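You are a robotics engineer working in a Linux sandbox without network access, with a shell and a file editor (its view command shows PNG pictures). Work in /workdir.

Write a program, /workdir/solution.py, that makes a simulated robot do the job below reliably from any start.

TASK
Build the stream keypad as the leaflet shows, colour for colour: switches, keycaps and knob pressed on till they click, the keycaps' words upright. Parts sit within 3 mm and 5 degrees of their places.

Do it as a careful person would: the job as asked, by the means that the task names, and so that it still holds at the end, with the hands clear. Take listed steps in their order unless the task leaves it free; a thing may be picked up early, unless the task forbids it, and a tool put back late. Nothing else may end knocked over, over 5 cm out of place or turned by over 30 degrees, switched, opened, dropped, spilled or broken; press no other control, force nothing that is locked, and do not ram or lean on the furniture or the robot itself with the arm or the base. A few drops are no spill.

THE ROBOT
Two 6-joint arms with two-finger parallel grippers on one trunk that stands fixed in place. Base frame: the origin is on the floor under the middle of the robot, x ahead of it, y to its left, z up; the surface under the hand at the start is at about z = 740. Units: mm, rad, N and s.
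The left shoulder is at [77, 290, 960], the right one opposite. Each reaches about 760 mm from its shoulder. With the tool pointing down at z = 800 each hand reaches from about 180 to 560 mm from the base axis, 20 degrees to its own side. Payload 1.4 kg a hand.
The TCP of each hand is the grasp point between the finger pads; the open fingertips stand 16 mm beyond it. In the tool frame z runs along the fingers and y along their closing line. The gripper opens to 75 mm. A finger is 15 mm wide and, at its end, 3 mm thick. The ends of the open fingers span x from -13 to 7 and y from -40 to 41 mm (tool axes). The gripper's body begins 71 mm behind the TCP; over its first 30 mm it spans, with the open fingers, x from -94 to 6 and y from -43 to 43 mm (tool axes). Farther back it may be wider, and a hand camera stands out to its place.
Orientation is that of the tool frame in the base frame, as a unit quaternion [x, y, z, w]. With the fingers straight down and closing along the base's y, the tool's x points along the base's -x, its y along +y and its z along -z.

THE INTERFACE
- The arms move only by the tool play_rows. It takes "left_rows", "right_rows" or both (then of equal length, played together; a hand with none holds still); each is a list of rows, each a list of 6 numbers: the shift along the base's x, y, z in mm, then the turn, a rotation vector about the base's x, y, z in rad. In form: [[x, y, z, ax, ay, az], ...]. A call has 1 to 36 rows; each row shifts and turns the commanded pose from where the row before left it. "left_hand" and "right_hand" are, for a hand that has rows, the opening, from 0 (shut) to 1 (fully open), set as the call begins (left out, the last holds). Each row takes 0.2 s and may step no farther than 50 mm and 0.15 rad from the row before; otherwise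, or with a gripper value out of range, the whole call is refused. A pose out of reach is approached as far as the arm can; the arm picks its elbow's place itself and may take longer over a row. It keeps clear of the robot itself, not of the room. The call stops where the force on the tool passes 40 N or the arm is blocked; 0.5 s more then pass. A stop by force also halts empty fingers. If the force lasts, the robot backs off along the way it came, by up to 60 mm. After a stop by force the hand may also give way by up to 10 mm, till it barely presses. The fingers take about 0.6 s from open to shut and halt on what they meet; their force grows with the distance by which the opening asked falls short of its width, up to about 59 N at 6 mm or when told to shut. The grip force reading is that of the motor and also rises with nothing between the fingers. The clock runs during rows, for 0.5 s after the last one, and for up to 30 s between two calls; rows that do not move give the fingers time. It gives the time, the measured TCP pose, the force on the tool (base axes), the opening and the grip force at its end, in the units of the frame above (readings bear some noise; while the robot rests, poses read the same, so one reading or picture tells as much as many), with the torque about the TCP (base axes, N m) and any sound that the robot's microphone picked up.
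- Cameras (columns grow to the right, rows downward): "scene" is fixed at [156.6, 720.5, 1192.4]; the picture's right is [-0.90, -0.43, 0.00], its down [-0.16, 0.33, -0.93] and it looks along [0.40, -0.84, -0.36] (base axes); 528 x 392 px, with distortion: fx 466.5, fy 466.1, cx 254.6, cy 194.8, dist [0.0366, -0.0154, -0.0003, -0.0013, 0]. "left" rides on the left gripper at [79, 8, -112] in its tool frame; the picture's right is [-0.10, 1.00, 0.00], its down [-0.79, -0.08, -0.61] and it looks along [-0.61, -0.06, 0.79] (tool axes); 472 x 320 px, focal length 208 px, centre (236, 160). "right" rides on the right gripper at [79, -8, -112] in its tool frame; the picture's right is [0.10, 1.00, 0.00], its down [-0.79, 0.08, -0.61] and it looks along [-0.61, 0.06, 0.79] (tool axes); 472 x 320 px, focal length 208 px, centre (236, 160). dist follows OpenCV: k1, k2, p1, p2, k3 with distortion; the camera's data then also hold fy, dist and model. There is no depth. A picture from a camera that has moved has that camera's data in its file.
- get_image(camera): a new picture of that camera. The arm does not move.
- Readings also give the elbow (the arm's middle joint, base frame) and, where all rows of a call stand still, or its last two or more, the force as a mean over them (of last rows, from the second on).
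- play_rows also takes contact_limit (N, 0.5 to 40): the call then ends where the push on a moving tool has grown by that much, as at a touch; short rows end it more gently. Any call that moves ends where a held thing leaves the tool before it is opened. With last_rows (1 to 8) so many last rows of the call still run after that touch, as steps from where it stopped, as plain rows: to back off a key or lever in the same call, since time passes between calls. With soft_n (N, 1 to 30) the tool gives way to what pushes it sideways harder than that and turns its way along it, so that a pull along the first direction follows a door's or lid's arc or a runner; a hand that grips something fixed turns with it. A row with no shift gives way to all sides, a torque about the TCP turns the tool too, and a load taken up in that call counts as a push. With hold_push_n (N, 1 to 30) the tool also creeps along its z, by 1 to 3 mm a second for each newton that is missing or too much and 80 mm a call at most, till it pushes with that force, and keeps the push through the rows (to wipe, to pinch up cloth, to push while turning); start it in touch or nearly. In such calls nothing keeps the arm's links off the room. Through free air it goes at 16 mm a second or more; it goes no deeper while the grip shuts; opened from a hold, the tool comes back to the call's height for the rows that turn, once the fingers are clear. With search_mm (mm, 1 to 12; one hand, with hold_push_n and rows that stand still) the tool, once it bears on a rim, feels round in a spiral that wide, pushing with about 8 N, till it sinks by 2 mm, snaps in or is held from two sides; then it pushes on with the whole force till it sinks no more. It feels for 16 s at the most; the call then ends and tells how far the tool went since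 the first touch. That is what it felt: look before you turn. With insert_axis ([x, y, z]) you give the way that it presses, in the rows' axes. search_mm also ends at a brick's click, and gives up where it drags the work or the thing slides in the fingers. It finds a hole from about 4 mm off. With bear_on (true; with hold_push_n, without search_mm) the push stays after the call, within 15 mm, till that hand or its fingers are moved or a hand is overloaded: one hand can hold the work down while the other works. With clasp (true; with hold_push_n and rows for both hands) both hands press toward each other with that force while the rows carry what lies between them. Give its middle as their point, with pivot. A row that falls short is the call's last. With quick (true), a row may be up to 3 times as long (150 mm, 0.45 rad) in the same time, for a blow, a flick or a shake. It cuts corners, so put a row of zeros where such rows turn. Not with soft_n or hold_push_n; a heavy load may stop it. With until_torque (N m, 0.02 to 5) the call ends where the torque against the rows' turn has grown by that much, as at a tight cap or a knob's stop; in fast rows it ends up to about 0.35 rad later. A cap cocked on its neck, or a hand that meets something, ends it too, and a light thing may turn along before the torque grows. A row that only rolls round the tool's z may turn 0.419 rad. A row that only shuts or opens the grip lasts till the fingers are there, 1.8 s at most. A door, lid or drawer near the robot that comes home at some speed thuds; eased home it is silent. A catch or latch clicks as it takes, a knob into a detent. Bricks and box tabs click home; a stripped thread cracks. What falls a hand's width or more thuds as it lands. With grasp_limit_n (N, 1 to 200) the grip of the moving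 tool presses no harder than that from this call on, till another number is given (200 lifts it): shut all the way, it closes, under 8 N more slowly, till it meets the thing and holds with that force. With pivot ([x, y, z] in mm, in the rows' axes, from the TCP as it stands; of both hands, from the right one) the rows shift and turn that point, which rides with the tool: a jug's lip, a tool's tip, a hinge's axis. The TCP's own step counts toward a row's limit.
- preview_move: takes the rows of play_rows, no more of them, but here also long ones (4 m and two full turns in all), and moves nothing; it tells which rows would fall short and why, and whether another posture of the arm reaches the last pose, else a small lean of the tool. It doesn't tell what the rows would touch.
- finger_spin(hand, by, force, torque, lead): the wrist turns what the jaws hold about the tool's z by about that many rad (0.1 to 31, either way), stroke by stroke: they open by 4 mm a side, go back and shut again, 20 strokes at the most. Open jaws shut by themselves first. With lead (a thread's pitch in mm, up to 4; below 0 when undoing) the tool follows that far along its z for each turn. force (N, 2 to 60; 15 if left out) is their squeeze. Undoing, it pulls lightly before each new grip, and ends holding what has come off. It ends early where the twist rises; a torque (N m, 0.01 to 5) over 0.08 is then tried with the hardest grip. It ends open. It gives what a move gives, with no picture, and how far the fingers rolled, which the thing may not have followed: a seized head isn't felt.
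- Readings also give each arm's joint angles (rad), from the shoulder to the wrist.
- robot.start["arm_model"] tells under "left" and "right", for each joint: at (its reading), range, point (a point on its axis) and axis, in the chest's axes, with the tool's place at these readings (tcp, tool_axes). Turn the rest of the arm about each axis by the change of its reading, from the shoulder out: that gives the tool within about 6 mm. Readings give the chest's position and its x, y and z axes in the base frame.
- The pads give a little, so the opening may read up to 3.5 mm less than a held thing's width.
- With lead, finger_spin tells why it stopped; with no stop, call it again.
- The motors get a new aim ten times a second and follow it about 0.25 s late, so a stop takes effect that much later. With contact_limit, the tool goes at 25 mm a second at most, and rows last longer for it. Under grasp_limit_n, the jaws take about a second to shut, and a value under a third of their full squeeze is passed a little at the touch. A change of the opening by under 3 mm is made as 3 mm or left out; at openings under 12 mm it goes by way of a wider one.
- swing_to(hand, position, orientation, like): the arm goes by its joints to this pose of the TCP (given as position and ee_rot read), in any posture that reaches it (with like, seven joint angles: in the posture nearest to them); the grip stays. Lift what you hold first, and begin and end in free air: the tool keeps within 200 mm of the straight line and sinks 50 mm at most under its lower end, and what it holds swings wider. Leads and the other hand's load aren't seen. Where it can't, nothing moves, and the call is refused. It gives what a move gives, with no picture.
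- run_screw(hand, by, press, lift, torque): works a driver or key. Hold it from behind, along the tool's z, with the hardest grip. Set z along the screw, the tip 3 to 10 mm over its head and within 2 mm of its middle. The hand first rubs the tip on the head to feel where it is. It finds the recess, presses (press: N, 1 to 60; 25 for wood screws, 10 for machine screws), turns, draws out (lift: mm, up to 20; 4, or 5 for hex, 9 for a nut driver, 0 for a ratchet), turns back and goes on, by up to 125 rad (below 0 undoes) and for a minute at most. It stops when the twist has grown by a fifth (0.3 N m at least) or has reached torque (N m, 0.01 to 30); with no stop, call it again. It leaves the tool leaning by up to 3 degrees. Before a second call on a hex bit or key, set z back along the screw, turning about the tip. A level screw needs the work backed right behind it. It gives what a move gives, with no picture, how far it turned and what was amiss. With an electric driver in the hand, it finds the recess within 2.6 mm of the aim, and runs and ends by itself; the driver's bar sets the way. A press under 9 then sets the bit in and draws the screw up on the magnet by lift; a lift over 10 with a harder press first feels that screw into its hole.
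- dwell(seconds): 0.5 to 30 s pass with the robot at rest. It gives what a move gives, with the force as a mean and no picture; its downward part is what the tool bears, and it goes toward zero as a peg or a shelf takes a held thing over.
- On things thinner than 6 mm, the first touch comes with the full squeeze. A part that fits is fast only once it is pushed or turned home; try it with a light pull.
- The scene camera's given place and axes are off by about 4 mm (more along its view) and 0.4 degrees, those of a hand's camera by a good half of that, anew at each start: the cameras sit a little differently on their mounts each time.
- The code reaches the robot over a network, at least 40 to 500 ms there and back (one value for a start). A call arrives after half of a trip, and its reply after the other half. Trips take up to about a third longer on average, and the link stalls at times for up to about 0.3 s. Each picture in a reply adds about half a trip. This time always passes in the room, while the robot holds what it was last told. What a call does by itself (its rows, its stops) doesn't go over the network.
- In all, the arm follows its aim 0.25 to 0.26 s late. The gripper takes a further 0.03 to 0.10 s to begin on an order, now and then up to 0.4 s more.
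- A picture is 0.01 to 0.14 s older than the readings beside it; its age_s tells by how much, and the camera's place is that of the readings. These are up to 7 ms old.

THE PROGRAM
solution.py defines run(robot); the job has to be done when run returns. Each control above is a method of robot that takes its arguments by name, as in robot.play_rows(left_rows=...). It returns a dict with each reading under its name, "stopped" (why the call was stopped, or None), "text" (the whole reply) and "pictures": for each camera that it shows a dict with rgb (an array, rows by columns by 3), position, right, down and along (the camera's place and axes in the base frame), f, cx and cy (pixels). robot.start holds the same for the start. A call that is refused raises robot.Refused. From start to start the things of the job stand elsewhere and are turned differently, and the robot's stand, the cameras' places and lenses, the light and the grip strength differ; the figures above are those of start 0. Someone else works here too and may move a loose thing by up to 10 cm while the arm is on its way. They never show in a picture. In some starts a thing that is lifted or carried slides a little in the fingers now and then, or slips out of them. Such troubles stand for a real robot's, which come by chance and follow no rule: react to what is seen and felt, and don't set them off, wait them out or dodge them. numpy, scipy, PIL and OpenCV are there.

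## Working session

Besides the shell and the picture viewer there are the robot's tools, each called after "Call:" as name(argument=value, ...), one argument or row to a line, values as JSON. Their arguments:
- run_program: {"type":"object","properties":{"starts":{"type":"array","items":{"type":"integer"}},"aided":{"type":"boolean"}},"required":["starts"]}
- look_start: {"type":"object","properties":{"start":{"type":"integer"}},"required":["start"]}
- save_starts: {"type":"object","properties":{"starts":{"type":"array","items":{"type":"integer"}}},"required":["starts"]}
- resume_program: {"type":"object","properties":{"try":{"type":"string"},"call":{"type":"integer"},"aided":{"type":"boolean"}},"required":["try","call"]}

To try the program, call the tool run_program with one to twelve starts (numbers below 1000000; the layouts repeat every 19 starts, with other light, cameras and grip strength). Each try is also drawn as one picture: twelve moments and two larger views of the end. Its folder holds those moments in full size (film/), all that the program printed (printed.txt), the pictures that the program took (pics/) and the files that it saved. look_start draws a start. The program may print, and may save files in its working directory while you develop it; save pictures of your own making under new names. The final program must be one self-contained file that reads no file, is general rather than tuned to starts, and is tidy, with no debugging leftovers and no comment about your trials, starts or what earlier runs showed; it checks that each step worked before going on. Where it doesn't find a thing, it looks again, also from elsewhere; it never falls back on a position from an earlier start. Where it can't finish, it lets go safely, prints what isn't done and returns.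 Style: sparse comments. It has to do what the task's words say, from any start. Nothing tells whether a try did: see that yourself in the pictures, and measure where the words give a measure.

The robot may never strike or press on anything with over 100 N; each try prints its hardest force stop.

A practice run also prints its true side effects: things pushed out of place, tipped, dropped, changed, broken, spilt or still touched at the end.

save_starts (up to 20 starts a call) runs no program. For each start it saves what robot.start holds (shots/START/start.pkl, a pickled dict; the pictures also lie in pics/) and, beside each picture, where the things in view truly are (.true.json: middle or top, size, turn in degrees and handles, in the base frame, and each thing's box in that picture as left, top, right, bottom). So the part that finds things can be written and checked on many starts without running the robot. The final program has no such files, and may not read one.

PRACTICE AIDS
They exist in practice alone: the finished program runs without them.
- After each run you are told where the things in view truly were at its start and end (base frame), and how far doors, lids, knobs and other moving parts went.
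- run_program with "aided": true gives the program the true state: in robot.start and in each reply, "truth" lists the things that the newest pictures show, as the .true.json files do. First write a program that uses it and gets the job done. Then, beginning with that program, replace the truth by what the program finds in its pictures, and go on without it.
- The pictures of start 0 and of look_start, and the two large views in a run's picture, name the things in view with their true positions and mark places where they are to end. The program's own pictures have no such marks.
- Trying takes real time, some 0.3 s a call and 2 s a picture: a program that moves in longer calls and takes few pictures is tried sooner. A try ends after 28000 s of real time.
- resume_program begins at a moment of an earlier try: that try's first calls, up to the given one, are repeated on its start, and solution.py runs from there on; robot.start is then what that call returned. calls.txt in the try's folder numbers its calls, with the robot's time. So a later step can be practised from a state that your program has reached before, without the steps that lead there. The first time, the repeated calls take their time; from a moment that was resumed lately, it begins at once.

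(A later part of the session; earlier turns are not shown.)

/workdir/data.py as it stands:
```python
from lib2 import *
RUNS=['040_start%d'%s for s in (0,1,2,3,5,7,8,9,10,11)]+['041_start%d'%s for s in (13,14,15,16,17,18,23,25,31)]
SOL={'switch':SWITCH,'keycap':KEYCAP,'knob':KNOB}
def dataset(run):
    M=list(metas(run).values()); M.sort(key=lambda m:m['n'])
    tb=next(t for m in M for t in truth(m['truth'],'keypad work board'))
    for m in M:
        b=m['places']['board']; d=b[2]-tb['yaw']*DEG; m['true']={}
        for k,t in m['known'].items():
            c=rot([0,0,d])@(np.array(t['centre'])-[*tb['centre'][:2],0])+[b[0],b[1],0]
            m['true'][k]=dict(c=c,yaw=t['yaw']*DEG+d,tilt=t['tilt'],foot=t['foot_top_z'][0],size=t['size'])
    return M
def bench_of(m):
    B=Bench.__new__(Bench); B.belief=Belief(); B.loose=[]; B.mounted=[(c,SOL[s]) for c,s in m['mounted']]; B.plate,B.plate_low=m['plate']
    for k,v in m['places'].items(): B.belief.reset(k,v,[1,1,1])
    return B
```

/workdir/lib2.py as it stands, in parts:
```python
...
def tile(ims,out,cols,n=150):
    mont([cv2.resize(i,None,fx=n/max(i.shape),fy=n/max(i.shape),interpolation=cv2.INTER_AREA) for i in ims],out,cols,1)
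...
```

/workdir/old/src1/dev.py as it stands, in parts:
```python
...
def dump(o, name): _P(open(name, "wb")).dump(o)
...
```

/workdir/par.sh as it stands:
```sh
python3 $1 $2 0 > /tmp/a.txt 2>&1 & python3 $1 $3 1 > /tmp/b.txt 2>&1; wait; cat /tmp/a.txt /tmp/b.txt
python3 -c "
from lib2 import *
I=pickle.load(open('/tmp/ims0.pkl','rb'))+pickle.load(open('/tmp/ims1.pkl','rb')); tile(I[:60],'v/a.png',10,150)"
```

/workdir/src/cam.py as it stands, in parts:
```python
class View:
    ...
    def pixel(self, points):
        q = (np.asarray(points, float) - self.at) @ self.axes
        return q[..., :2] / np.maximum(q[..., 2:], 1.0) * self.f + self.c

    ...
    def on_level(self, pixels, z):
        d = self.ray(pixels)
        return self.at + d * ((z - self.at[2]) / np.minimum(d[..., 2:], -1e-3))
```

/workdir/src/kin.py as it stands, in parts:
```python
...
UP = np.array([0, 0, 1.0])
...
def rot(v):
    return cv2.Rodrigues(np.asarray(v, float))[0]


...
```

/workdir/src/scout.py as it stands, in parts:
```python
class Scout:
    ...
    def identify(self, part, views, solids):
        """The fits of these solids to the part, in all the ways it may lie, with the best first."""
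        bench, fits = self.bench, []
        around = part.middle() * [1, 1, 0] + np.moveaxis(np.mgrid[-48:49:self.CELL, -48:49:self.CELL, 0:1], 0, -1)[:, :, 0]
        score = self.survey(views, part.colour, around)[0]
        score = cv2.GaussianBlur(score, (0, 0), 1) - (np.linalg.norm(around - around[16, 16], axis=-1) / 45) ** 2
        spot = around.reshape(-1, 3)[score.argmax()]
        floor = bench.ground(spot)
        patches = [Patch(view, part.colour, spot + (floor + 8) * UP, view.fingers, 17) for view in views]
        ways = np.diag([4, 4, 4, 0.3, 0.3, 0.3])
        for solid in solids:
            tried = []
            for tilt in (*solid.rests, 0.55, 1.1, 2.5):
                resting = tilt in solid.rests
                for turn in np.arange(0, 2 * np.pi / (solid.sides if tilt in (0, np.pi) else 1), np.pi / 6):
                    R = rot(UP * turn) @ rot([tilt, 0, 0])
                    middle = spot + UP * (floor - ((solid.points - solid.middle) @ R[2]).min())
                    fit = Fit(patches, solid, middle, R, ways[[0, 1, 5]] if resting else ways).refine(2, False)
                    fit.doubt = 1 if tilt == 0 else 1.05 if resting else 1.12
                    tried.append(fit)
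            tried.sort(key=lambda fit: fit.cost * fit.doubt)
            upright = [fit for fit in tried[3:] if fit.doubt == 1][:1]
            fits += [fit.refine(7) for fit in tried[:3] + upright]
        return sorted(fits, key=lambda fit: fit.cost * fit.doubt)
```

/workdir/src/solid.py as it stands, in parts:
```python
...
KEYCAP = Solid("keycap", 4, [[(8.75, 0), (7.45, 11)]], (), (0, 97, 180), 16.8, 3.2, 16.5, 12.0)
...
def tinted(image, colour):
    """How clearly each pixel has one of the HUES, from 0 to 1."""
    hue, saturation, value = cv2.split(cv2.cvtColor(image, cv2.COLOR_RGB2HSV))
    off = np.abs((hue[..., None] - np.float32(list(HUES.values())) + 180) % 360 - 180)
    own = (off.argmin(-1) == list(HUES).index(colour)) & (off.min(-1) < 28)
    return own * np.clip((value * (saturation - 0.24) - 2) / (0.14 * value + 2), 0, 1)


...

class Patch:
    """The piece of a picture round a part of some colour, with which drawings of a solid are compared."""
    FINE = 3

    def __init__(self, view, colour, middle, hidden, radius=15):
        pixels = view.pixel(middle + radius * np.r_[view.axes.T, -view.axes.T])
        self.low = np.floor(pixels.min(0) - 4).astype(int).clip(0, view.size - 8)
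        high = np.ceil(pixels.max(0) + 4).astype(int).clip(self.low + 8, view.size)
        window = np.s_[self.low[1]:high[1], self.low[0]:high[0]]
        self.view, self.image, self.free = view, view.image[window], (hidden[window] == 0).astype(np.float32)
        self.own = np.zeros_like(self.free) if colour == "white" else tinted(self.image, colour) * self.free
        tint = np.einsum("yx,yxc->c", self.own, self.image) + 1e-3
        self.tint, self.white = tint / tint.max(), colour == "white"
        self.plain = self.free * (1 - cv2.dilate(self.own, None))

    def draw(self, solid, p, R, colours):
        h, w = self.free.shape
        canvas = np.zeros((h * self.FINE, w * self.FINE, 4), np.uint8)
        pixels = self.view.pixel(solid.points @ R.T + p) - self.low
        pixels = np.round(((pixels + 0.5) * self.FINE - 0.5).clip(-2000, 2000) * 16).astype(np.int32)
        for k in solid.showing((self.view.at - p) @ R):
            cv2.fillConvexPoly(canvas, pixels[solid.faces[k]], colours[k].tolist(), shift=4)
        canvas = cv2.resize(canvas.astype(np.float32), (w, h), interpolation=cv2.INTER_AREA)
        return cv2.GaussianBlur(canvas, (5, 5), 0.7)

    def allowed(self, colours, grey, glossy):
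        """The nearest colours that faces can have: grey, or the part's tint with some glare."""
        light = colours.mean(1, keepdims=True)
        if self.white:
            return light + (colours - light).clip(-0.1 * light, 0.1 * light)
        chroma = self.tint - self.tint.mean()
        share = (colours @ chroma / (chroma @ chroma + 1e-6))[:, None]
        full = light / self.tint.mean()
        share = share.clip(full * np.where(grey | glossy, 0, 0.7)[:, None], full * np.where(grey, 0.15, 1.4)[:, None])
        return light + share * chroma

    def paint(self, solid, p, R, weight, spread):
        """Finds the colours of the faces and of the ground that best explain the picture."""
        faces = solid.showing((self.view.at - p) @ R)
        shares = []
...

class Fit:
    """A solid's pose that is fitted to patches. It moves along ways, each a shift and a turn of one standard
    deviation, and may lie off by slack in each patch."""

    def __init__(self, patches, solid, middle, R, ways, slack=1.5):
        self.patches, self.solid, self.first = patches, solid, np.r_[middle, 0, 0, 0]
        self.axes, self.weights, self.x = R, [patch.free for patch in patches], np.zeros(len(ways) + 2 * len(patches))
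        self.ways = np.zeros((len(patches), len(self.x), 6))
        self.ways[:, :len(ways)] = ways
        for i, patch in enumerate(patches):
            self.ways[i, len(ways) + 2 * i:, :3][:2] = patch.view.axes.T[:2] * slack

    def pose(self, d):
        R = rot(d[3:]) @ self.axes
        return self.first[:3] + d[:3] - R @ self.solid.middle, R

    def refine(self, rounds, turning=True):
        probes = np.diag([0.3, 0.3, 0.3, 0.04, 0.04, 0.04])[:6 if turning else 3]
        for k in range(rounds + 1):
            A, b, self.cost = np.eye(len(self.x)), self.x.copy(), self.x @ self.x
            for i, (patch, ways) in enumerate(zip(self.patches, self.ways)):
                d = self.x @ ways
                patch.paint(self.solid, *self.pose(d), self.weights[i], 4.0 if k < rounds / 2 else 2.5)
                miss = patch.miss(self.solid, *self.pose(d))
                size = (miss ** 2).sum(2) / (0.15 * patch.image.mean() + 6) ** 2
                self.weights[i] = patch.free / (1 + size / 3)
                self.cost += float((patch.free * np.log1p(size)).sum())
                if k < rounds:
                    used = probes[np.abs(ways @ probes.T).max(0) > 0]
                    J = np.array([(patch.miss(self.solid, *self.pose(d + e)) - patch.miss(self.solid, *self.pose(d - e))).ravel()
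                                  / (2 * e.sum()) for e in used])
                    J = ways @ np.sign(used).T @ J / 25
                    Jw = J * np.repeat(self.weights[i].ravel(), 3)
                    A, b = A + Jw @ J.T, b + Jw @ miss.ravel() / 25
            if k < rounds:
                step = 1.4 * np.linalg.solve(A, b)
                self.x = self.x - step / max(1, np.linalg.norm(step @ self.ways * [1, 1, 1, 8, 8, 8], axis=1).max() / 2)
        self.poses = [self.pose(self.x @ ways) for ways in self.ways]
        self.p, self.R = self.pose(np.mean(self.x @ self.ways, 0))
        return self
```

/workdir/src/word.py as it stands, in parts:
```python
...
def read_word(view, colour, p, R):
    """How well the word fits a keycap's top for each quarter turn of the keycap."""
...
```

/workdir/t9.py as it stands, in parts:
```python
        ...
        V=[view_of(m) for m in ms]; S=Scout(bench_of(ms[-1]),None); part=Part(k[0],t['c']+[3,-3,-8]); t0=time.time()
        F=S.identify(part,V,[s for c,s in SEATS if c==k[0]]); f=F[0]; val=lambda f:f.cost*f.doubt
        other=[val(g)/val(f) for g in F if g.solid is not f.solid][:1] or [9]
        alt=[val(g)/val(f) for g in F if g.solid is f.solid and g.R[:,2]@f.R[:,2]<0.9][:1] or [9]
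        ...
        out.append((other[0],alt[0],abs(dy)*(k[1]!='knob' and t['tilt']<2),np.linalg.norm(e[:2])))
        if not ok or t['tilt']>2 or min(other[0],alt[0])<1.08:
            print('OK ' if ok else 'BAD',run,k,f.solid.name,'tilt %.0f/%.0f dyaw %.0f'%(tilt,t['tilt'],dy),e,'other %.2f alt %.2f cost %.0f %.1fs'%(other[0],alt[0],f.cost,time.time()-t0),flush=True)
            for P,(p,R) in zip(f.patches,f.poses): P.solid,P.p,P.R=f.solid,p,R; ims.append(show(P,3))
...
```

View /workdir/v/a.png

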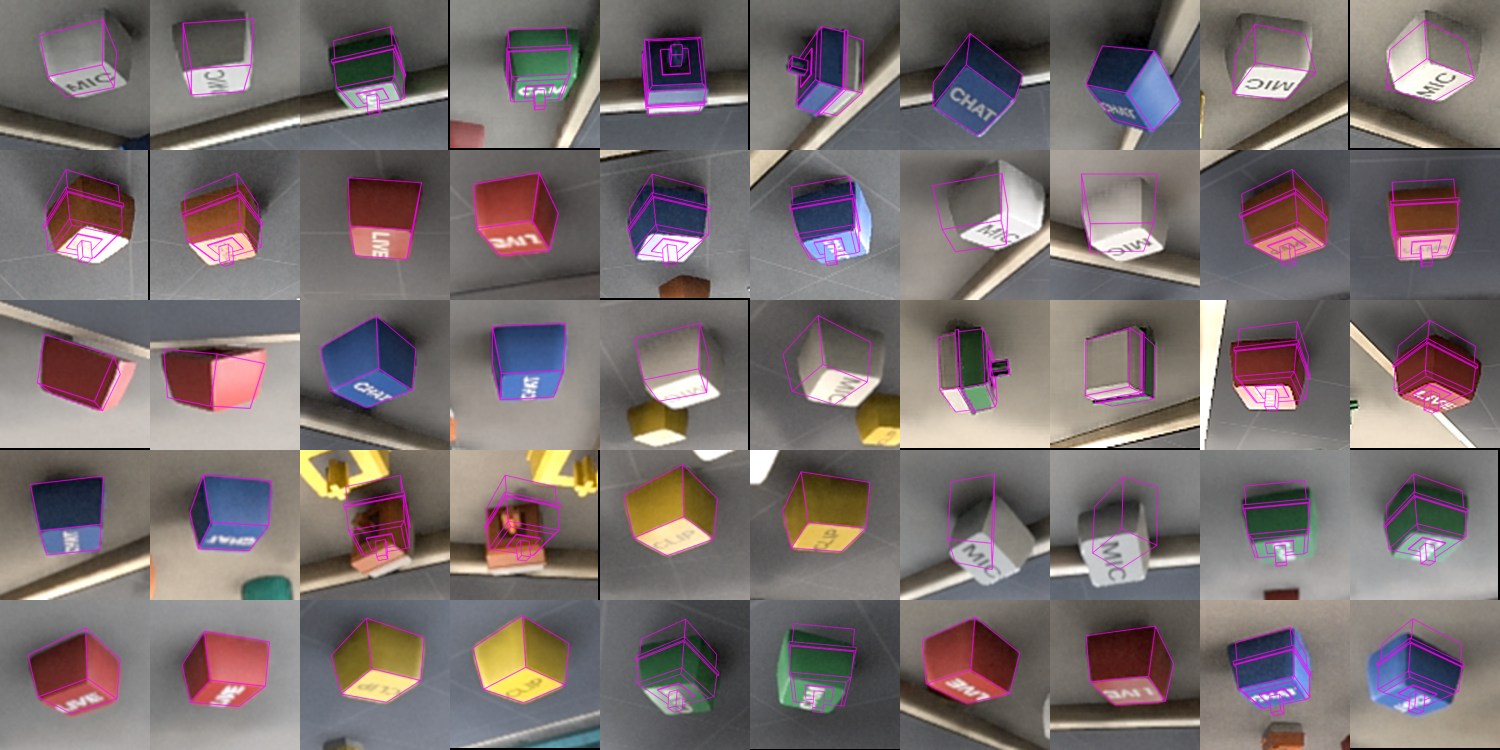

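```bash
cd /workdir && python3 - <<'E'
s=open('src/solid.py').read()
a=s.index('class Patch:'); b=s.index('    def draw(')
s=s[:a]+'''class Patch:
    """The piece of a picture round a part of some colour, with which drawings of a solid are compared."""
    FINE = 3

    def __init__(self, view, colour, middle, hidden, radius=15):
        pixels = view.pixel(middle + radius * np.r_[view.axes.T, -view.axes.T])
        self.low = np.floor(pixels.min(0) - 4).astype(int).clip(0, view.size - 8)
        high = np.ceil(pixels.max(0) + 4).astype(int).clip(self.low + 8, view.size)
        window = np.s_[self.low[1]:high[1], self.low[0]:high[0]]
        self.view, self.image, self.free = view, view.image[window], (hidden[window] == 0).astype(np.float32)
        self.white, self.scale = colour == "white", view.f[0] / np.linalg.norm(middle - view.at)
        light = np.log(self.image.min(2) + 8)
        bright = np.clip((light - np.median(light) - 0.1) / 0.2, 0, 1)
        own = np.zeros_like(light) if self.white else tinted(self.image, colour) * self.free
        tint = np.einsum("yx,yxc->c", own, self.image) + 1e-3
        self.tint, self.plain = tint / tint.max(), self.free * (1 - cv2.dilate(own, None))
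        if self.white:
            bright = cv2.morphologyEx(bright, cv2.MORPH_CLOSE, np.ones((5, 5)))
            gains = 0.3 * bright, 2 * bright - 1
        else:
            gains = 2 * own - 1, own + np.maximum(own, bright) - 1
        self.gains = (np.dstack(gains) * self.free[..., None]).astype(np.float32)

    def match(self, solid, p, R, reach):
        """The pixel shift at which the solid's sides and top best cover its colour, and the area that they explain."""
        top = solid.normals @ R[2] > 0.6
        shades = np.c_[~solid.grey & ~top, ~solid.grey & top, top * 0, top * 0] * 255
        drawn, n = self.draw(solid, p, R, shades)[..., :2] / 255, int(reach * self.scale)
        score = cv2.matchTemplate(np.pad(self.gains, ((n, n), (n, n), (0, 0))), drawn, cv2.TM_CCORR)
        return np.array(cv2.minMaxLoc(score)[3]) - n, score.max() / self.scale ** 2

'''+s[b:s.index('class Fit:')]+'''class Fit:
    """A solid that rests on a floor, fitted to patches. It moves along ways, each a shift and a turn of one
    standard deviation, and has a place of its own in each patch, within slack."""

    def __init__(self, patches, solid, middle, R, floor, ways, slack=4.0):
        self.patches, self.solid, self.floor, self.axes = patches, solid, floor, R
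        self.first, self.weights = np.tile(middle, (len(patches), 1)), [patch.free for patch in patches]
        self.x, self.ways = np.zeros(len(ways) + 2 * len(patches)), np.zeros((len(patches), len(ways) + 2 * len(patches), 6))
        self.ways[:, :len(ways)] = ways
        for i in range(len(patches)):
            self.ways[i, len(ways) + 2 * i:][:2] = np.eye(6)[:2] * slack

    def pose(self, i, probe=0):
        d = self.x @ self.ways[i] + probe
        R = rot(d[3:]) @ self.axes
        p = self.first[i] + d[:3] - R @ self.solid.middle
        return np.r_[p[:2], self.floor - (self.solid.points @ R[2]).min()], R

    def align(self, reach):
        self.area = 0
        for i, patch in enumerate(self.patches):
            p, R = self.pose(i)
            shift, area = patch.match(self.solid, p, R, reach)
            middle = p + R @ self.solid.middle
            self.first[i] += patch.view.on_level(patch.view.pixel(middle) + shift, middle[2]) - middle
            self.area += area / len(self.patches)
        return self

    def refine(self, rounds):
        probes = np.diag([0.3, 0.3, 0.3, 0.04, 0.04, 0.04])
        for k in range(rounds + 1):
            A, b, self.cost = np.eye(len(self.x)), self.x.copy(), 0
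            for i, (patch, ways) in enumerate(zip(self.patches, self.ways)):
                patch.paint(self.solid, *self.pose(i), self.weights[i], 4.0 if k < rounds / 2 else 2.5)
                miss = patch.miss(self.solid, *self.pose(i))
                size = (miss ** 2).sum(2) / (0.15 * patch.image.mean() + 6) ** 2
                self.weights[i] = patch.free / (1 + size / 3)
                self.cost += float((patch.free * np.log1p(size)).sum()) / patch.scale ** 2 / len(self.patches)
                if k < rounds:
                    used = probes[np.abs(ways).max(0) > 0]
                    J = [(patch.miss(self.solid, *self.pose(i, e)) - patch.miss(self.solid, *self.pose(i, -e))).ravel()
                         / (2 * e.sum()) for e in used]
                    J = ways @ np.sign(used).T @ J / 25
                    Jw = J * np.repeat(self.weights[i].ravel(), 3)
                    A, b = A + Jw @ J.T, b + Jw @ miss.ravel() / 25
            if k < rounds:
                step = 1.4 * np.linalg.solve(A, b)
                self.x = self.x - step / max(1, np.linalg.norm(step @ self.ways * [1, 1, 1, 8, 8, 8], axis=1).max() / 1.5)
        self.poses = [self.pose(i) for i in range(len(self.patches))]
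        self.p, self.R = np.mean([p for p, _ in self.poses], 0), self.poses[0][1]
        return self.align(0)
'''
open('src/solid.py','w').write(s)
s=open('src/scout.py').read()
a=s.index('        patches = [Patch(view')
s=s[:a]+'''        spot[2] = floor + 8
        patches = [Patch(view, part.colour, spot, view.fingers, 18) for view in views]
        turns = np.diag([0, 0, 0, 0.2, 0.2, 0.2])[3:]
        for solid in solids:
            tried = []
            for tilt in (*solid.rests, 0.55, 1.1, 2.5):
                for turn in np.arange(0, 2 * np.pi / (solid.sides if tilt in (0, np.pi) else 1), np.pi / (6 if tilt else 12)):
                    fit = Fit(patches, solid, spot, rot(UP * turn) @ rot([tilt, 0, 0]), floor, turns[2 * (tilt in solid.rests):])
                    fit.doubt = 0 if tilt == 0 else 5 if tilt in solid.rests else 10
                    tried.append(fit.align(8))
            tried.sort(key=lambda fit: fit.doubt - fit.area)
            chosen = []
            for fit in tried:
                if not any(other.axes[:, 2] @ fit.axes[:, 2] > 0.9 for other in chosen) and (len(chosen) < 4 or fit.doubt == 0):
                    chosen.append(fit)
            fits += [fit.refine(5) for fit in chosen]
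        return sorted(fits, key=lambda fit: fit.doubt - fit.area + 0.1 * fit.cost)
'''
open('src/scout.py','w').write(s)
s=open('t9.py').read()
s=s.replace("val=lambda f:f.cost*f.doubt","val=lambda f:f.doubt-f.area+.1*f.cost").replace("val(g)/val(f)","val(g)-val(f)").replace("or [9]","or [99]").replace("<1.08","<12").replace("cost %.0f %.1fs'%(other[0],alt[0],f.cost,","cost %.0f area %.0f %.1fs'%(other[0],alt[0],f.cost,f.area,").replace("%.2f alt %.2f","%.0f alt %.0f")
s=s.replace("        if not ok or","        ALL.append((run,k,t,[(g.solid.name,g.R,g.p,g.doubt,g.area,g.cost,max(sum(read_word(P.view,k[0],*q) for P,q in zip(g.patches,g.poses))) if g.solid is KEYCAP else 0) for g in F]))\n        if not ok or").replace("out=[];","ALL=[]; out=[];")
s+="pickle.dump(ALL,open(f'/tmp/all{sys.argv[2]}.pkl','wb'))\n"
open('t9.py','w').write(s)
E
time bash par.sh t9.py 0,2,8 5,9,15
```

```text
OK  040_start0 ('white', 'keycap') keycap tilt 0/0 dyaw 0 [ 1.4 -0.1  0.5] other 99 alt 12 cost 1000 area 146 0.6s
OK  040_start0 ('blue', 'switch') switch tilt 97/98 dyaw 1 [1.9 0.2 0.4] other 86 alt 41 cost 840 area 155 1.5s
BAD 040_start0 ('blue', 'keycap') keycap tilt 152/38 dyaw -10 [ 3.9 -2.9 -2.8] other 79 alt 8 cost 978 area 333 1.5s
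BAD 040_start10 ('white', 'keycap') keycap tilt 180/0 dyaw -3 [ 2.  -0.1  0.5] other 99 alt 8 cost 1031 area 176 0.7s
OK  040_start10 ('red', 'keycap') keycap tilt 29/36 dyaw -4 [ 1.1 -6.1 -1.8] other 84 alt 38 cost 683 area 292 1.3s
[[41.06, 56.83, 78.07, 98.94, 124.92, 126.66], [7.97, 11.13, 29.82, 49.85, 101.49, 116.49], [0.0, 0.0, 0.04, 0.32, 1.22, 2.26], [0.26, 0.28, 0.6, 1.08, 4.8, 5.7]]
OK  040_start7 ('green', 'switch') switch tilt 97/98 dyaw -3 [ 3.2 -0.1  0.4] other 159 alt 23 cost 694 area 38 1.7s
OK  040_start7 ('orange', 'switch') switch tilt 97/98 dyaw 2 [ 0.2 -1.1  0.4] other 27 alt 36 cost 1341 area 242 1.8s
OK  040_start7 ('teal', 'knob') knob tilt 0/0 dyaw -2 [ 0.  -8.4  0.4] other 99 alt 9 cost 595 area 525 0.7s
OK  040_start11 ('white', 'keycap') keycap tilt 31/30 dyaw 2 [ 0.4 -0.3  0.2] other 99 alt 85 cost 618 area 176 0.8s
BAD 041_start18 ('white', 'keycap') keycap tilt 0/0 dyaw -21 [ 1.5 -2.4  0.5] other 99 alt 16 cost 1060 area 95 0.7s
[[14.72, 26.35, 61.35, 94.99, 133.82, 159.45], [10.9, 15.38, 24.48, 41.72, 99.0, 99.0], [0.0, 0.0, 0.15, 0.4, 1.52, 13.46], [0.23, 0.47, 0.97, 1.67, 6.25, 7.86]]
real	0m54.456s
user	1m44.165s
sys	0m0.836s
```

View /workdir/v/a.png

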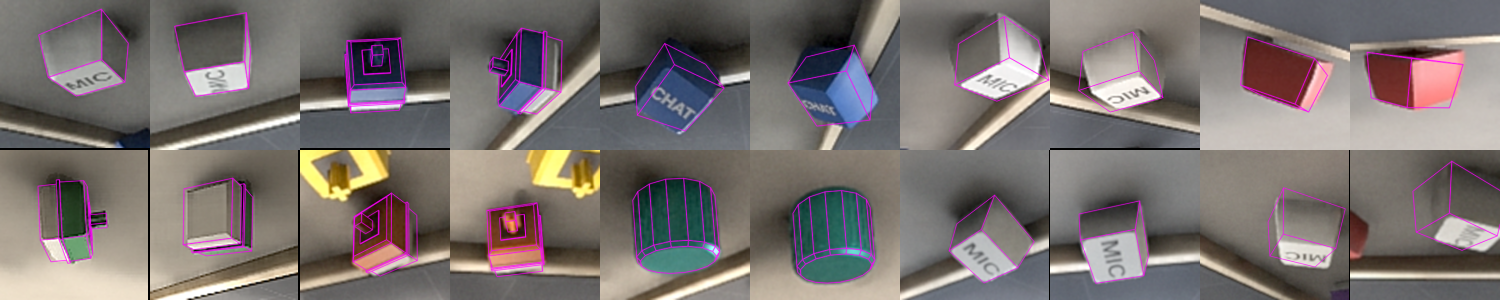

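```bash
cd /workdir && ls && cat order.txt && cat build.sh && wc -l src/*.py && cat src/kin.py src/cam.py
```

```text
__pycache__
build.sh
caps.pkl
data.py
fake.py
lay.py
lg.py
lib.py
lib2.py
m1.py
mk.sh
mont.py
old
order.txt
ov.py
par.sh
pics
pics.py
replay.py
runs
shots
solution.py
src
start0
t3.py
t4.py
t5.py
t6.py
t7.py
t8.py
t9.py
tops.pkl
v
x1.py
x2.py
kin cam edges arm flat solid word bench plan scout job dev
#!/bin/bash
cd /workdir; cat $(for f in $(cat order.txt); do echo src/$f.py; done) $1 > solution.py; python3 -m py_compile solution.py
  258 src/arm.py
  206 src/bench.py
   26 src/cam.py
   85 src/dev.py
  125 src/edges.py
  123 src/flat.py
  307 src/job.py
   82 src/kin.py
  166 src/plan.py
   66 src/scout.py
   45 src/scout0.py
  201 src/solid.py
   46 src/word.py
 1736 total
from functools import lru_cache
from itertools import product

import numpy as np
import cv2
from scipy.ndimage import gaussian_filter1d, maximum_filter1d
from scipy.optimize import least_squares
from scipy.spatial.transform import Rotation

UP = np.array([0, 0, 1.0])
DEG = np.pi / 180


def rot(v):
    return cv2.Rodrigues(np.asarray(v, float))[0]


def rotvec(R):
    axis = np.array([R[2, 1] - R[1, 2], R[0, 2] - R[2, 0], R[1, 0] - R[0, 1]]) / 2
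    sine, cosine = np.linalg.norm(axis), (np.trace(R) - 1) / 2
    return axis * np.arctan2(sine, cosine) / (sine + 1e-12) if cosine > -0.9 else Rotation.from_matrix(R).as_rotvec()


def wrap(angle):
    return (angle + np.pi) % (2 * np.pi) - np.pi


def heading(v):
    return np.arctan2(v[1], v[0])


def unit(v):
    return v / (np.linalg.norm(v) + 1e-12)


def tool_axes(yaw, lean=0.0):
    """Fingers down, camera toward the robot; then leaning away from the camera and turned about z."""
    return rot([0, 0, yaw]) @ rot([0, -lean, 0]) @ np.diag([-1.0, 1.0, -1.0])


class Kinematics:
    def __init__(self, model, chest):
        use = [i for i, r in enumerate(model["range"]) if r[1] > r[0]]
        self.use = use
        self.at = np.array(model["at"])[use]
        self.lo, self.hi = np.array(model["range"])[use].T
        self.point = np.array(model["point"])[use] + chest
        self.axis = np.array(model["axis"])[use]
        self.axis /= np.linalg.norm(self.axis, axis=1)[:, None]
        self.tcp = np.array(model["tcp"]) + chest
        u, _, vt = np.linalg.svd(np.array(model["tool_axes"]).T)
        self.axes = u @ vt

    def forward(self, q):
        R, t = np.eye(3), np.zeros(3)
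        points, axes = [], []
        for p, a, d in zip(self.point, self.axis, q - self.at):
            points.append(R @ p + t)
            axes.append(R @ a)
            S = rot(a * d)
            t = t + R @ (p - S @ p)
            R = R @ S
        tcp = R @ self.tcp + t
        axes = np.array(axes)
        J = np.vstack([np.cross(axes, tcp - np.array(points)).T, axes.T])
        return tcp, R @ self.axes, J

    def inverse(self, p, R, q=None):
        q = self.at.copy() if q is None else np.array(q, float)
        w = np.array([1, 1, 1, 200, 200, 200.0])
        misses = [np.inf] * 4
        for _ in range(60):
            p0, R0, J = self.forward(q)
            e = np.r_[p - p0, rotvec(R @ R0.T)] * w
            misses.append(np.linalg.norm(e))
            if misses[-1] < 0.05 or misses[-1] > 0.97 * misses[-5]:
                break
            J = J * w[:, None]
            dq = np.linalg.solve(J.T @ J + 20 * np.eye(6), J.T @ e)
            dq *= min(1, 0.4 / np.abs(dq).max())
            q = np.clip(q + dq, self.lo, self.hi)
        return q, misses[-1]


class View:
    """A picture with the place of its camera: axes holds the picture's right, down and along as columns."""

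    def __init__(self, pic):
        self.rgb = np.ascontiguousarray(pic["rgb"])
        self.size = np.array(self.rgb.shape[1::-1])
        self.image = self.rgb.astype(np.float32)
        self.f = np.array([pic["f"], pic.get("fy", pic["f"])], float)
        self.c = np.array([pic["cx"], pic["cy"]], float) - 0.5
        self.at = np.array(pic["position"], float)
        u, _, vt = np.linalg.svd(np.array([pic["right"], pic["down"], pic["along"]], float).T)
        self.axes = u @ vt

    def pixel(self, points):
        q = (np.asarray(points, float) - self.at) @ self.axes
        return q[..., :2] / np.maximum(q[..., 2:], 1.0) * self.f + self.c

    def ray(self, pixels):
        xy = (np.asarray(pixels, float) - self.c) / self.f
        return np.concatenate([xy, np.ones_like(xy[..., :1])], -1) @ self.axes.T

    def on_level(self, pixels, z):
        d = self.ray(pixels)
        return self.at + d * ((z - self.at[2]) / np.minimum(d[..., 2:], -1e-3))
```

```bash
cd /workdir && cat src/edges.py src/arm.py
```

```text
LIGHT, GREEN, BRASS = range(3)
MIXES = np.array([[1 / 3, 1 / 3, 1 / 3], [-0.5, 1, -0.5], [0.7, 0.3, -1]], np.float32)
TIP = 14.1


def sample(image, pixels):
    shape = pixels.shape[:-1]
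    flat = np.ascontiguousarray(pixels.reshape(shape[0], -1, 2), np.float32)
    out = cv2.remap(image, flat, None, cv2.INTER_LINEAR, borderMode=cv2.BORDER_REPLICATE)
    return out.reshape(shape + image.shape[2:])


def edge(a, b, channel, step, line=False, sigma=0.35):
    """Samples on a level edge, with the higher value on its left seen from above; a line is a thin bright stripe.
    Columns: point, direction, channel, line, sigma in pixels."""
    a, b = np.array(a, float), np.array(b, float)
    length = np.linalg.norm(b - a)
    n = max(1, int(length / step))
    t = (np.arange(n)[:, None] + 0.5) / n
    return np.c_[a + t * (b - a), np.tile(np.r_[(b - a) / length, channel, line, sigma], (n, 1))]


def outline(u, v, a, b, z, channel, step, trim=1.5, **kw):
    """The four edges of a rectangle of half sides a and b; z may differ for front, right, back and left."""
    c = np.array([(u - a, v - b), (u + a, v - b), (u + a, v + b), (u - a, v + b)], float)
    out = []
    for i, h in enumerate(np.broadcast_to(z, 4)):
        p, q = c[i], c[(i + 1) % 4]
        d = (q - p) / np.linalg.norm(q - p) * trim
        out.append(edge([*(p + d), h], [*(q - d), h], channel, step, **kw))
    return np.vstack(out)


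def flipped(edges):
    return edges * [1, 1, 1, -1, -1, -1, 1, 1, 1]


def moved(edges, R, t):
    return np.c_[edges[:, :3] @ R.T + t, edges[:, 3:6] @ R.T, edges[:, 6:]]


def find_edges(view, edges, reach, hidden):
    """Seeks each sample across its edge. Gives the pixel found, the normal and a weight (0 where none is found)."""
    at = view.pixel(edges[:, :3])
    along = view.pixel(edges[:, :3] + edges[:, 3:6]) - at
    along /= np.linalg.norm(along, axis=1, keepdims=True) + 1e-9
    normal = np.c_[-along[:, 1], along[:, 0]]
    half = int(np.ceil(2 * reach)) + 6
    s = np.arange(-half, half + 1) / 2
    grid = at[:, None] + s[None, :, None] * normal[:, None]
    rgb = sum(sample(view.image, grid + k * along[:, None]) for k in (-2, -1, 0, 1, 2)) / 5
    value = np.einsum("nsc,nc->ns", rgb, MIXES[edges[:, 6].astype(int)])
    step = gaussian_filter1d(value, 1.5, axis=1, order=1, mode="nearest") * -4.5
    stripe = gaussian_filter1d(value, 2.0, axis=1, order=2, mode="nearest") * -16
    reply = np.where(edges[:, 7:8] > 0, stripe, step)
    blocked = sample(hidden, grid) > 0
    blocked |= (grid < 2).any(-1) | (grid > view.size - 3).any(-1)
    blocked = maximum_filter1d(blocked.view(np.uint8), 7, axis=1) > 0
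    peak = (reply > np.roll(reply, 1, 1)) & (reply >= np.roll(reply, -1, 1)) & (np.abs(s) <= reach) & ~blocked
    score = np.where(peak, reply * np.exp(-0.5 * (s / reach) ** 2), -1)
    k = np.clip(score.argmax(1), 1, 2 * half - 1)
    i = np.arange(len(k))
    a, b, c = reply[i, k - 1], reply[i, k], reply[i, k + 1]
    offset = s[k] + 0.25 * (c - a) / np.maximum(2 * b - a - c, 1e-6)
    seen = ~blocked[:, half] & ((edges[:, :3] - view.at) @ view.axes[:, 2] > 25)
    found = seen & (score[i, k] > 0) & (b > np.where(edges[:, 7] > 0, 2.0, 5.0))
    weight = found / (edges[:, 8] ** 2 + (2.0 / np.maximum(b, 1)) ** 2)
    return at + np.where(found, offset, 0)[:, None] * normal, normal, weight, seen


def pixel_rate(view, points, normal):
    """How the pixel moves along the normal as the point moves."""
    q = (points - view.at) @ view.axes
    z = np.maximum(q[:, 2], 1.0)
    g = normal * view.f / z[:, None]
    return np.c_[g, -(g * q[:, :2]).sum(1) / z] @ view.axes.T


def finger_edges(width):
    corners = np.array([(6.5, 7.45, -15), (5.9, 2.7, TIP), (5.9, 0, TIP), (-6.1, 0, TIP), (-31, 0.8, -15)])
    out = []
    for side in (-1, 1):
        c = (corners + [0, width / 2, 0]) * [1, side, 1]
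        for i, step in enumerate((3.5, 2, 2.9, 6)):
            out.append(edge(*c[i:i + 2][::-side], LIGHT, step))
    return np.vstack(out)


def finger_hulls(width):
    tip = [(5.9, 0, TIP), (5.9, 2.7, TIP), (-6.1, 0, TIP), (-6.1, 2.7, TIP)]
    knee = [(6.5, 0, -15), (6.5, 7.5, -15), (-31, 0, -15), (-31, 5, -15)]
    base = [(9, 0, -66), (9, 27, -66), (9, 24, -52), (-90, 0, -60)]
    return [(np.array(part, float) + [0, width / 2, 0]) * [1, side, 1]
            for side in (-1, 1) for part in (tip + knee, knee + base)]


def cover(view, hulls, grow=0):
    mask = np.zeros(view.size[::-1], np.uint8)
    for points in hulls:
        if ((points - view.at) @ view.axes[:, 2]).min() > 5:
            hull = cv2.convexHull(np.round(np.clip(view.pixel(points), -2000, 2000) * 8).astype(np.int32))
            cv2.fillConvexPoly(mask, hull, 255, shift=3)
    return cv2.dilate(mask, np.ones((2 * grow + 1,) * 2, np.uint8))


def box(u, v, a, b, low, high):
    return np.array([(u + i * a, v + j * b, z) for i in (-1, 1) for j in (-1, 1) for z in (low, high)], float)


@lru_cache(None)
def gripper_points(opening):
    """Points over the fingers, the body and the camera, in the tool's axes."""
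    points = [*product((63, 79, 95), range(-24, 25, 12), (-130, -114, -98)), *box(-44, 0, 50, 45, -100, -71)]
    for z in (TIP + 1, 12, 9, 6, 2, -3, -9, -15, -27, -40, -55):
        back, front, thick = (np.interp(z, (-66, -15, TIP), v) for v in ((-90, -31, -6.1), (9, 6.5, 5.9), (27, 7.5, 2.7)))
        points += product(np.linspace(back, front, 5 if z > 0 else 8), np.outer((-1, 1), (opening / 2, opening / 2 + thick)).flat, [z])
    return np.array(points)


def stand_gap(p, R):
    """How far the camera and the gripper's body are from the robot's stand."""
    centres = np.array([(79, 0, -112), (-44, 0, -85)]) @ R.T + p
    return (np.linalg.norm(np.maximum(centres[:, ::2] - (161, 835), 0), axis=1) - (36, 92)).min()


class Belief:
    """One Gaussian over the arms' errors and the places of the flat things."""

    def __init__(self):
        self.slot, self.mean, self.cov = {}, np.zeros(0), np.zeros((0, 0))

    def reset(self, name, mean, sigma):
        if name not in self.slot:
            n, k = len(self.mean), len(sigma)
            self.slot[name] = slice(n, n + k)
            self.mean, self.cov = np.pad(self.mean, (0, k)), np.pad(self.cov, (0, k))
        self.fade(name, 0, sigma)
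        self.mean[self.slot[name]] = mean

    def fade(self, name, keep, sigma):
        s, scale = self.slot[name], np.ones(len(self.mean))
        scale[s] = keep
        self.mean *= scale
        self.cov *= np.outer(scale, scale)
        self.cov[s, s] += np.diag(np.square(sigma))

    def __getitem__(self, name):
        return self.mean[self.slot[name]]


class Trouble(Exception):
    """A step did not work."""


class Hold:
    """How a thing with these points sits in a hand, in the tool's axes."""

    def __init__(self, tool, p, R, points):
        self.p, self.R = (p - tool[0]) @ tool[1], tool[1].T @ R
        self.points = points @ self.R.T + self.p

    def thing(self, p, R):
        return p + R @ self.p, R @ self.R

    def tool(self, p, R):
        return p - R @ self.R.T @ self.p, R @ self.R.T


class Arm:
    """One arm. Its errors are six joint offsets, a tool shift, the sag of four joints and the slack of three."""
    ERRORS = np.r_[0.02, 0.02, 0.03, 0.04, 0.04, 0.07, [1.5] * 3, 0.01, 0.02, 0.01, 0.02, [0.001] * 3]
    SLACK, LOOSE = np.array([0.003, 0.0015, 0.0012]), [0, 4, 5]
    PLAY = np.array([0.002, 0.003, 0.004, 0.004, 0.004, 0.005])
    FRICTION, LOADED = np.array([7, 1, 0, 6.4, 9, 12]) / 1e3, np.array([0, 57, 45, 200, 0, 0]) / 1e6
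    STIFFNESS = np.array([80, 80, 80, 10, 10, 10]) * 1e3

    def __init__(self, name, robot, belief):
        self.name, self.robot, self.belief = name, robot, belief
        self.side = 1 if name == "left" else -1
        start = robot.start
        self.kin = Kinematics(start["arm_model"][name], np.array(start["chest position"]))
        belief.reset(name, np.r_[np.zeros(13), self.SLACK], self.ERRORS)
        belief.reset(name + " play", 0, self.PLAY)
        self.q, self.hold, self.heard, self.parked = self.kin.at.copy(), None, "", False
        self.take(start)
        self.aim, self.lead, self.bias, self.strain = self.q.copy(), np.zeros(6), np.zeros(6), np.zeros(3)
        view = View(start["pictures"][name])
        p, R = self.sent = self.kin.forward(self.q)[:2]
        self.mount_at, self.mount_axes = R.T @ (view.at - p), R.T @ view.axes

    def take(self, reply):
        """Keeps the readings; the tool's position refines the coarser joint angles."""
        q = np.array(reply[self.name + "_joint angles"])[self.kin.use]
        p, _, J = self.kin.forward(q)
        J = J[:3]
        miss = np.array(reply[self.name + "_position"]) - p
        q = q + J.T @ np.linalg.solve(J @ J.T + np.eye(3) * (0.06 / 0.0004) ** 2, miss)
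        keep = np.exp(-np.abs(q - self.q).sum() / 0.6)
        self.belief.fade(self.name + " play", keep, self.PLAY * np.sqrt(1 - keep ** 2))
        self.q, self.reply = q, reply
        self.heard += reply.get("heard") or ""
        self.width = reply[self.name + "_gripper_width"]
        self.force = np.array(reply.get(self.name + "_mean force", reply[self.name + "_force"]))

    def levers(self, q):
        """The arm of the gripper's weight about each joint."""
        _, R, J = self.kin.forward(q)
        return -(J[:3].T + np.cross(J[3:].T, R @ [-44, 0, -130]))[:, 2]

    def model(self, q, strain):
        """The true pose at these readings, its Jacobian, and its rate with the arm's errors."""
        e, slack = self.belief[self.name], -np.tanh(strain / 0.004)
        lever = self.levers(q)[1:5] / 300
        q = q + e[:6] + np.r_[0, e[9:13] * lever, 0] + self.belief[self.name + " play"]
        q[self.LOOSE] += e[13:] * slack
        p, R, J = self.kin.forward(q)
        rate = np.c_[J, np.r_[R, np.zeros((3, 3))], J[:, 1:5] * lever, J[:, self.LOOSE] * slack]
        return p + R @ e[6:9], R, J, rate

    def pose(self):
        return self.model(self.q, self.strain)[:2]

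    def joints(self, p, R, near=None, strain=np.zeros(3)):
        """The readings at which the tool truly has this pose."""
        q = self.q if near is None else near
        for _ in range(3):
            p1, R1, _ = self.kin.forward(q)
            p2, R2 = self.model(q, strain)[:2]
            q, miss = self.kin.inverse(p + p1 - p2, R1 @ R2.T @ R, q)
        if miss > 0.5:
            raise Trouble("the %s arm does not reach %s" % (self.name, np.round(p)))
        return q

    def bearing(self, p):
        return heading(p - self.kin.point[0])

    def radius(self, p):
        return np.linalg.norm((p - self.kin.point[0])[:2])

    def seed(self, p):
        return np.r_[-self.bearing(p), 1.2, 1.5, 0.8, np.pi / 2, 0]

    def effort(self, p, R):
        """How awkward this pose is: it grows near the joints' ends and with a straight elbow."""
        try:
            q = self.joints(p, R, self.seed(p))
        except Trouble:
            return np.inf
        spare = np.minimum(q - self.kin.lo, self.kin.hi - q)
        if spare.min() < 0.04 or stand_gap(p, R) < 8:
            return np.inf
        return 4 * np.maximum(0.25 - spare, 0).sum() + 3 * max(0.75 - spare[2], 0) ** 2 + 0.15 * abs(q[4] - np.pi / 2)

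    def rows(self, aims):
        """Turns joint aims into rows of the tool; what rounding leaves over goes into the next row."""
        rows, band = [], self.FRICTION[self.LOOSE] + self.SLACK
        p0, R0 = self.sent
        for q in aims:
            p, R, _ = self.kin.forward(q)
            for left in range(int(max(np.linalg.norm(p - p0) / 49, np.linalg.norm(rotvec(R @ R0.T)) / 0.145)) + 1, 0, -1):
                shift, turn = np.round((p - p0) / left, 1), np.round(rotvec(R @ R0.T) / left, 3)
                rows.append([*shift.tolist(), *turn.tolist()])
                p0, R0 = p0 + shift, rot(turn) @ R0
            self.strain = np.clip(self.strain + (q - self.aim)[self.LOOSE], -band, band)
            self.aim = q
        self.sent = p0, R0
        return rows

    def answer(self, reply):
        """Takes the reply to a move, and tells whether the move ran through."""
        self.take(reply)
        self.parked = False
        if reply["stopped"]:
            dbg("STOP", self.name, reply["stopped"], self.force)
            self.aim, self.lead, self.sent = self.q.copy(), np.zeros(6), self.kin.forward(self.q)[:2]
        if self.hold and (self.width < self.hold.width - 4 or "left the tool" in (reply["stopped"] or "")):
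            self.hold = None
            raise Trouble("something slipped out of the %s hand" % self.name)
        return not reply["stopped"]

    def play(self, aims, opening=None, **options):
        rows = self.rows(aims)
        if opening is not None:
            options[self.name + "_hand"] = float(np.clip(opening / 75, 0, 1))
        return all(self.answer(self.robot.play_rows(**{self.name + "_rows": rows[i:i + 36]}, **options))
                   for i in range(0, len(rows), 36))

    def line(self, *poses, step=40):
        """Joint readings along straight lines through these poses."""
        (p0, R0), path = self.pose(), [self.q]
        for p, R in poses:
            w = rotvec(R @ R0.T)
            n = int(max(np.linalg.norm(p - p0) / step, np.linalg.norm(w) / (step * 0.0033))) + 1
            for t in np.arange(1, n + 1) / n:
                path.append(self.joints(p0 + t * (p - p0), rot(t * w) @ R0, path[-1]))
            p0, R0 = np.array(p, float), R
        return path

    def aims(self, path):
        """Each joint's aim leads by its friction; the last step is eased."""
        path, aims = list(path), []
        path[-1:] = [path[-1] + (path[-2] - path[-1]) * k for k in (0.3, 0.08, 0)]
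        for a, b in zip(path, path[1:]):
            self.lead = np.clip(self.lead + (b - a) / 0.001, -1, 1)
            aims.append(b + self.lead * (self.FRICTION + self.LOADED * np.abs(self.levers(b))) + self.bias)
        return aims

    def follow(self, path, **options):
        return self.play(self.aims(path), **options)

    def go(self, p, R, path=None, within=6, **options):
        """Moves through free air, and once more if it ends too far off."""
        for k in range(4):
            path = path or self.line((p, R))
            if not self.follow(path, **options):
                raise Trouble("the %s arm was stopped on its way" % self.name)
            if np.linalg.norm(self.pose()[0] - p) < within + 4 * k:
                return
            path, self.bias = None, np.clip(self.bias + 0.6 * (path[-1] - self.q), -0.03, 0.03)
        raise Trouble("the %s arm does not get to %s" % (self.name, np.round(p)))

    def lift(self, rise, step=5, **options):
        p, R = self.pose()
        return self.follow(self.line((p + rise * UP, R), step=step), **options)

    def land(self, p, R, rise=16, learn=0.6, **options):
        """Comes down to a pose in the same way each time, so that what it misses by can be taken off next time."""
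        strain = -np.ones(3) * 0.008
        q = self.joints(p, R, strain=strain)
        top = self.joints(p + rise * UP, R, q, strain)
        side = np.array([0.01, 0, 0, 0, 0.012, 0.02])
        down = [q + (top - q) * k for k in (1, 0.7, 0.45, 0.22, 0)]
        done = self.follow([self.q, top, top + side, top + side, top + side / 3] + down, **options)
        if done:
            self.bias = np.clip(self.bias + learn * (q - self.q), -0.03, 0.03)
        return done

    def push(self, force, rest, rows=4, stay=2):
        """Bears down with about this force by aiming the soft joints beyond the aim at which they rest."""
        aim = rest - force * self.model(self.q, self.strain)[2][2] / self.STIFFNESS
        return self.play([self.aim + (aim - self.aim) * k / rows for k in range(1, rows + 1)] + [aim] * stay)

    def grip(self, opening, **options):
        return self.play([self.aim] * 4, opening, **options)

    def look(self):
        reply = self.robot.get_image(camera=self.name)
        view = View(reply["pictures"][self.name])
        self.heard += reply.get("heard") or ""
        self.belief.fade(self.name + " play", 1, self.PLAY / 2)
        view.arm, view.q, view.strain, view.width = self, self.q, self.strain, self.width
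        self.place_camera(view)
        view.fingers = cover(view, [h @ view.R.T + view.p for h in finger_hulls(self.width)], 1)
        view.fingers[218:] = 255
        load = [self.hold.points @ view.R.T + view.p] if self.hold else []
        view.gripper = cv2.dilate(view.fingers | cover(view, load), np.ones((7, 7), np.uint8))
        return view

    def fit_mount(self, views):
        """Finds where the camera sits from the outline of the open fingers."""
        given, blank = self.mount_at.copy(), np.zeros_like(views[0].gripper)
        for reach in (7, 5, 3, 2):
            found = []
            for view in views:
                view.at, view.axes = self.mount_at, self.mount_axes
                edges = finger_edges(view.width)
                found.append((view, edges[:, :3], *find_edges(view, edges, reach, blank)[:3]))

            def misses(at):
                out = [(at - given) / 2.5]
                for view, points, pixels, normal, weight in found:
                    view.at = at
                    out.append(((view.pixel(points) - pixels) * normal).sum(1) * np.sqrt(weight))
                return np.concatenate(out)

            self.mount_at = least_squares(misses, self.mount_at, loss="cauchy", f_scale=reach / 2).x

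    def place_camera(self, view):
        view.p, view.R, J, rate = self.model(view.q, view.strain)
        view.at, view.axes = view.p + view.R @ self.mount_at, view.R @ self.mount_axes
        return np.c_[rate, J]
```

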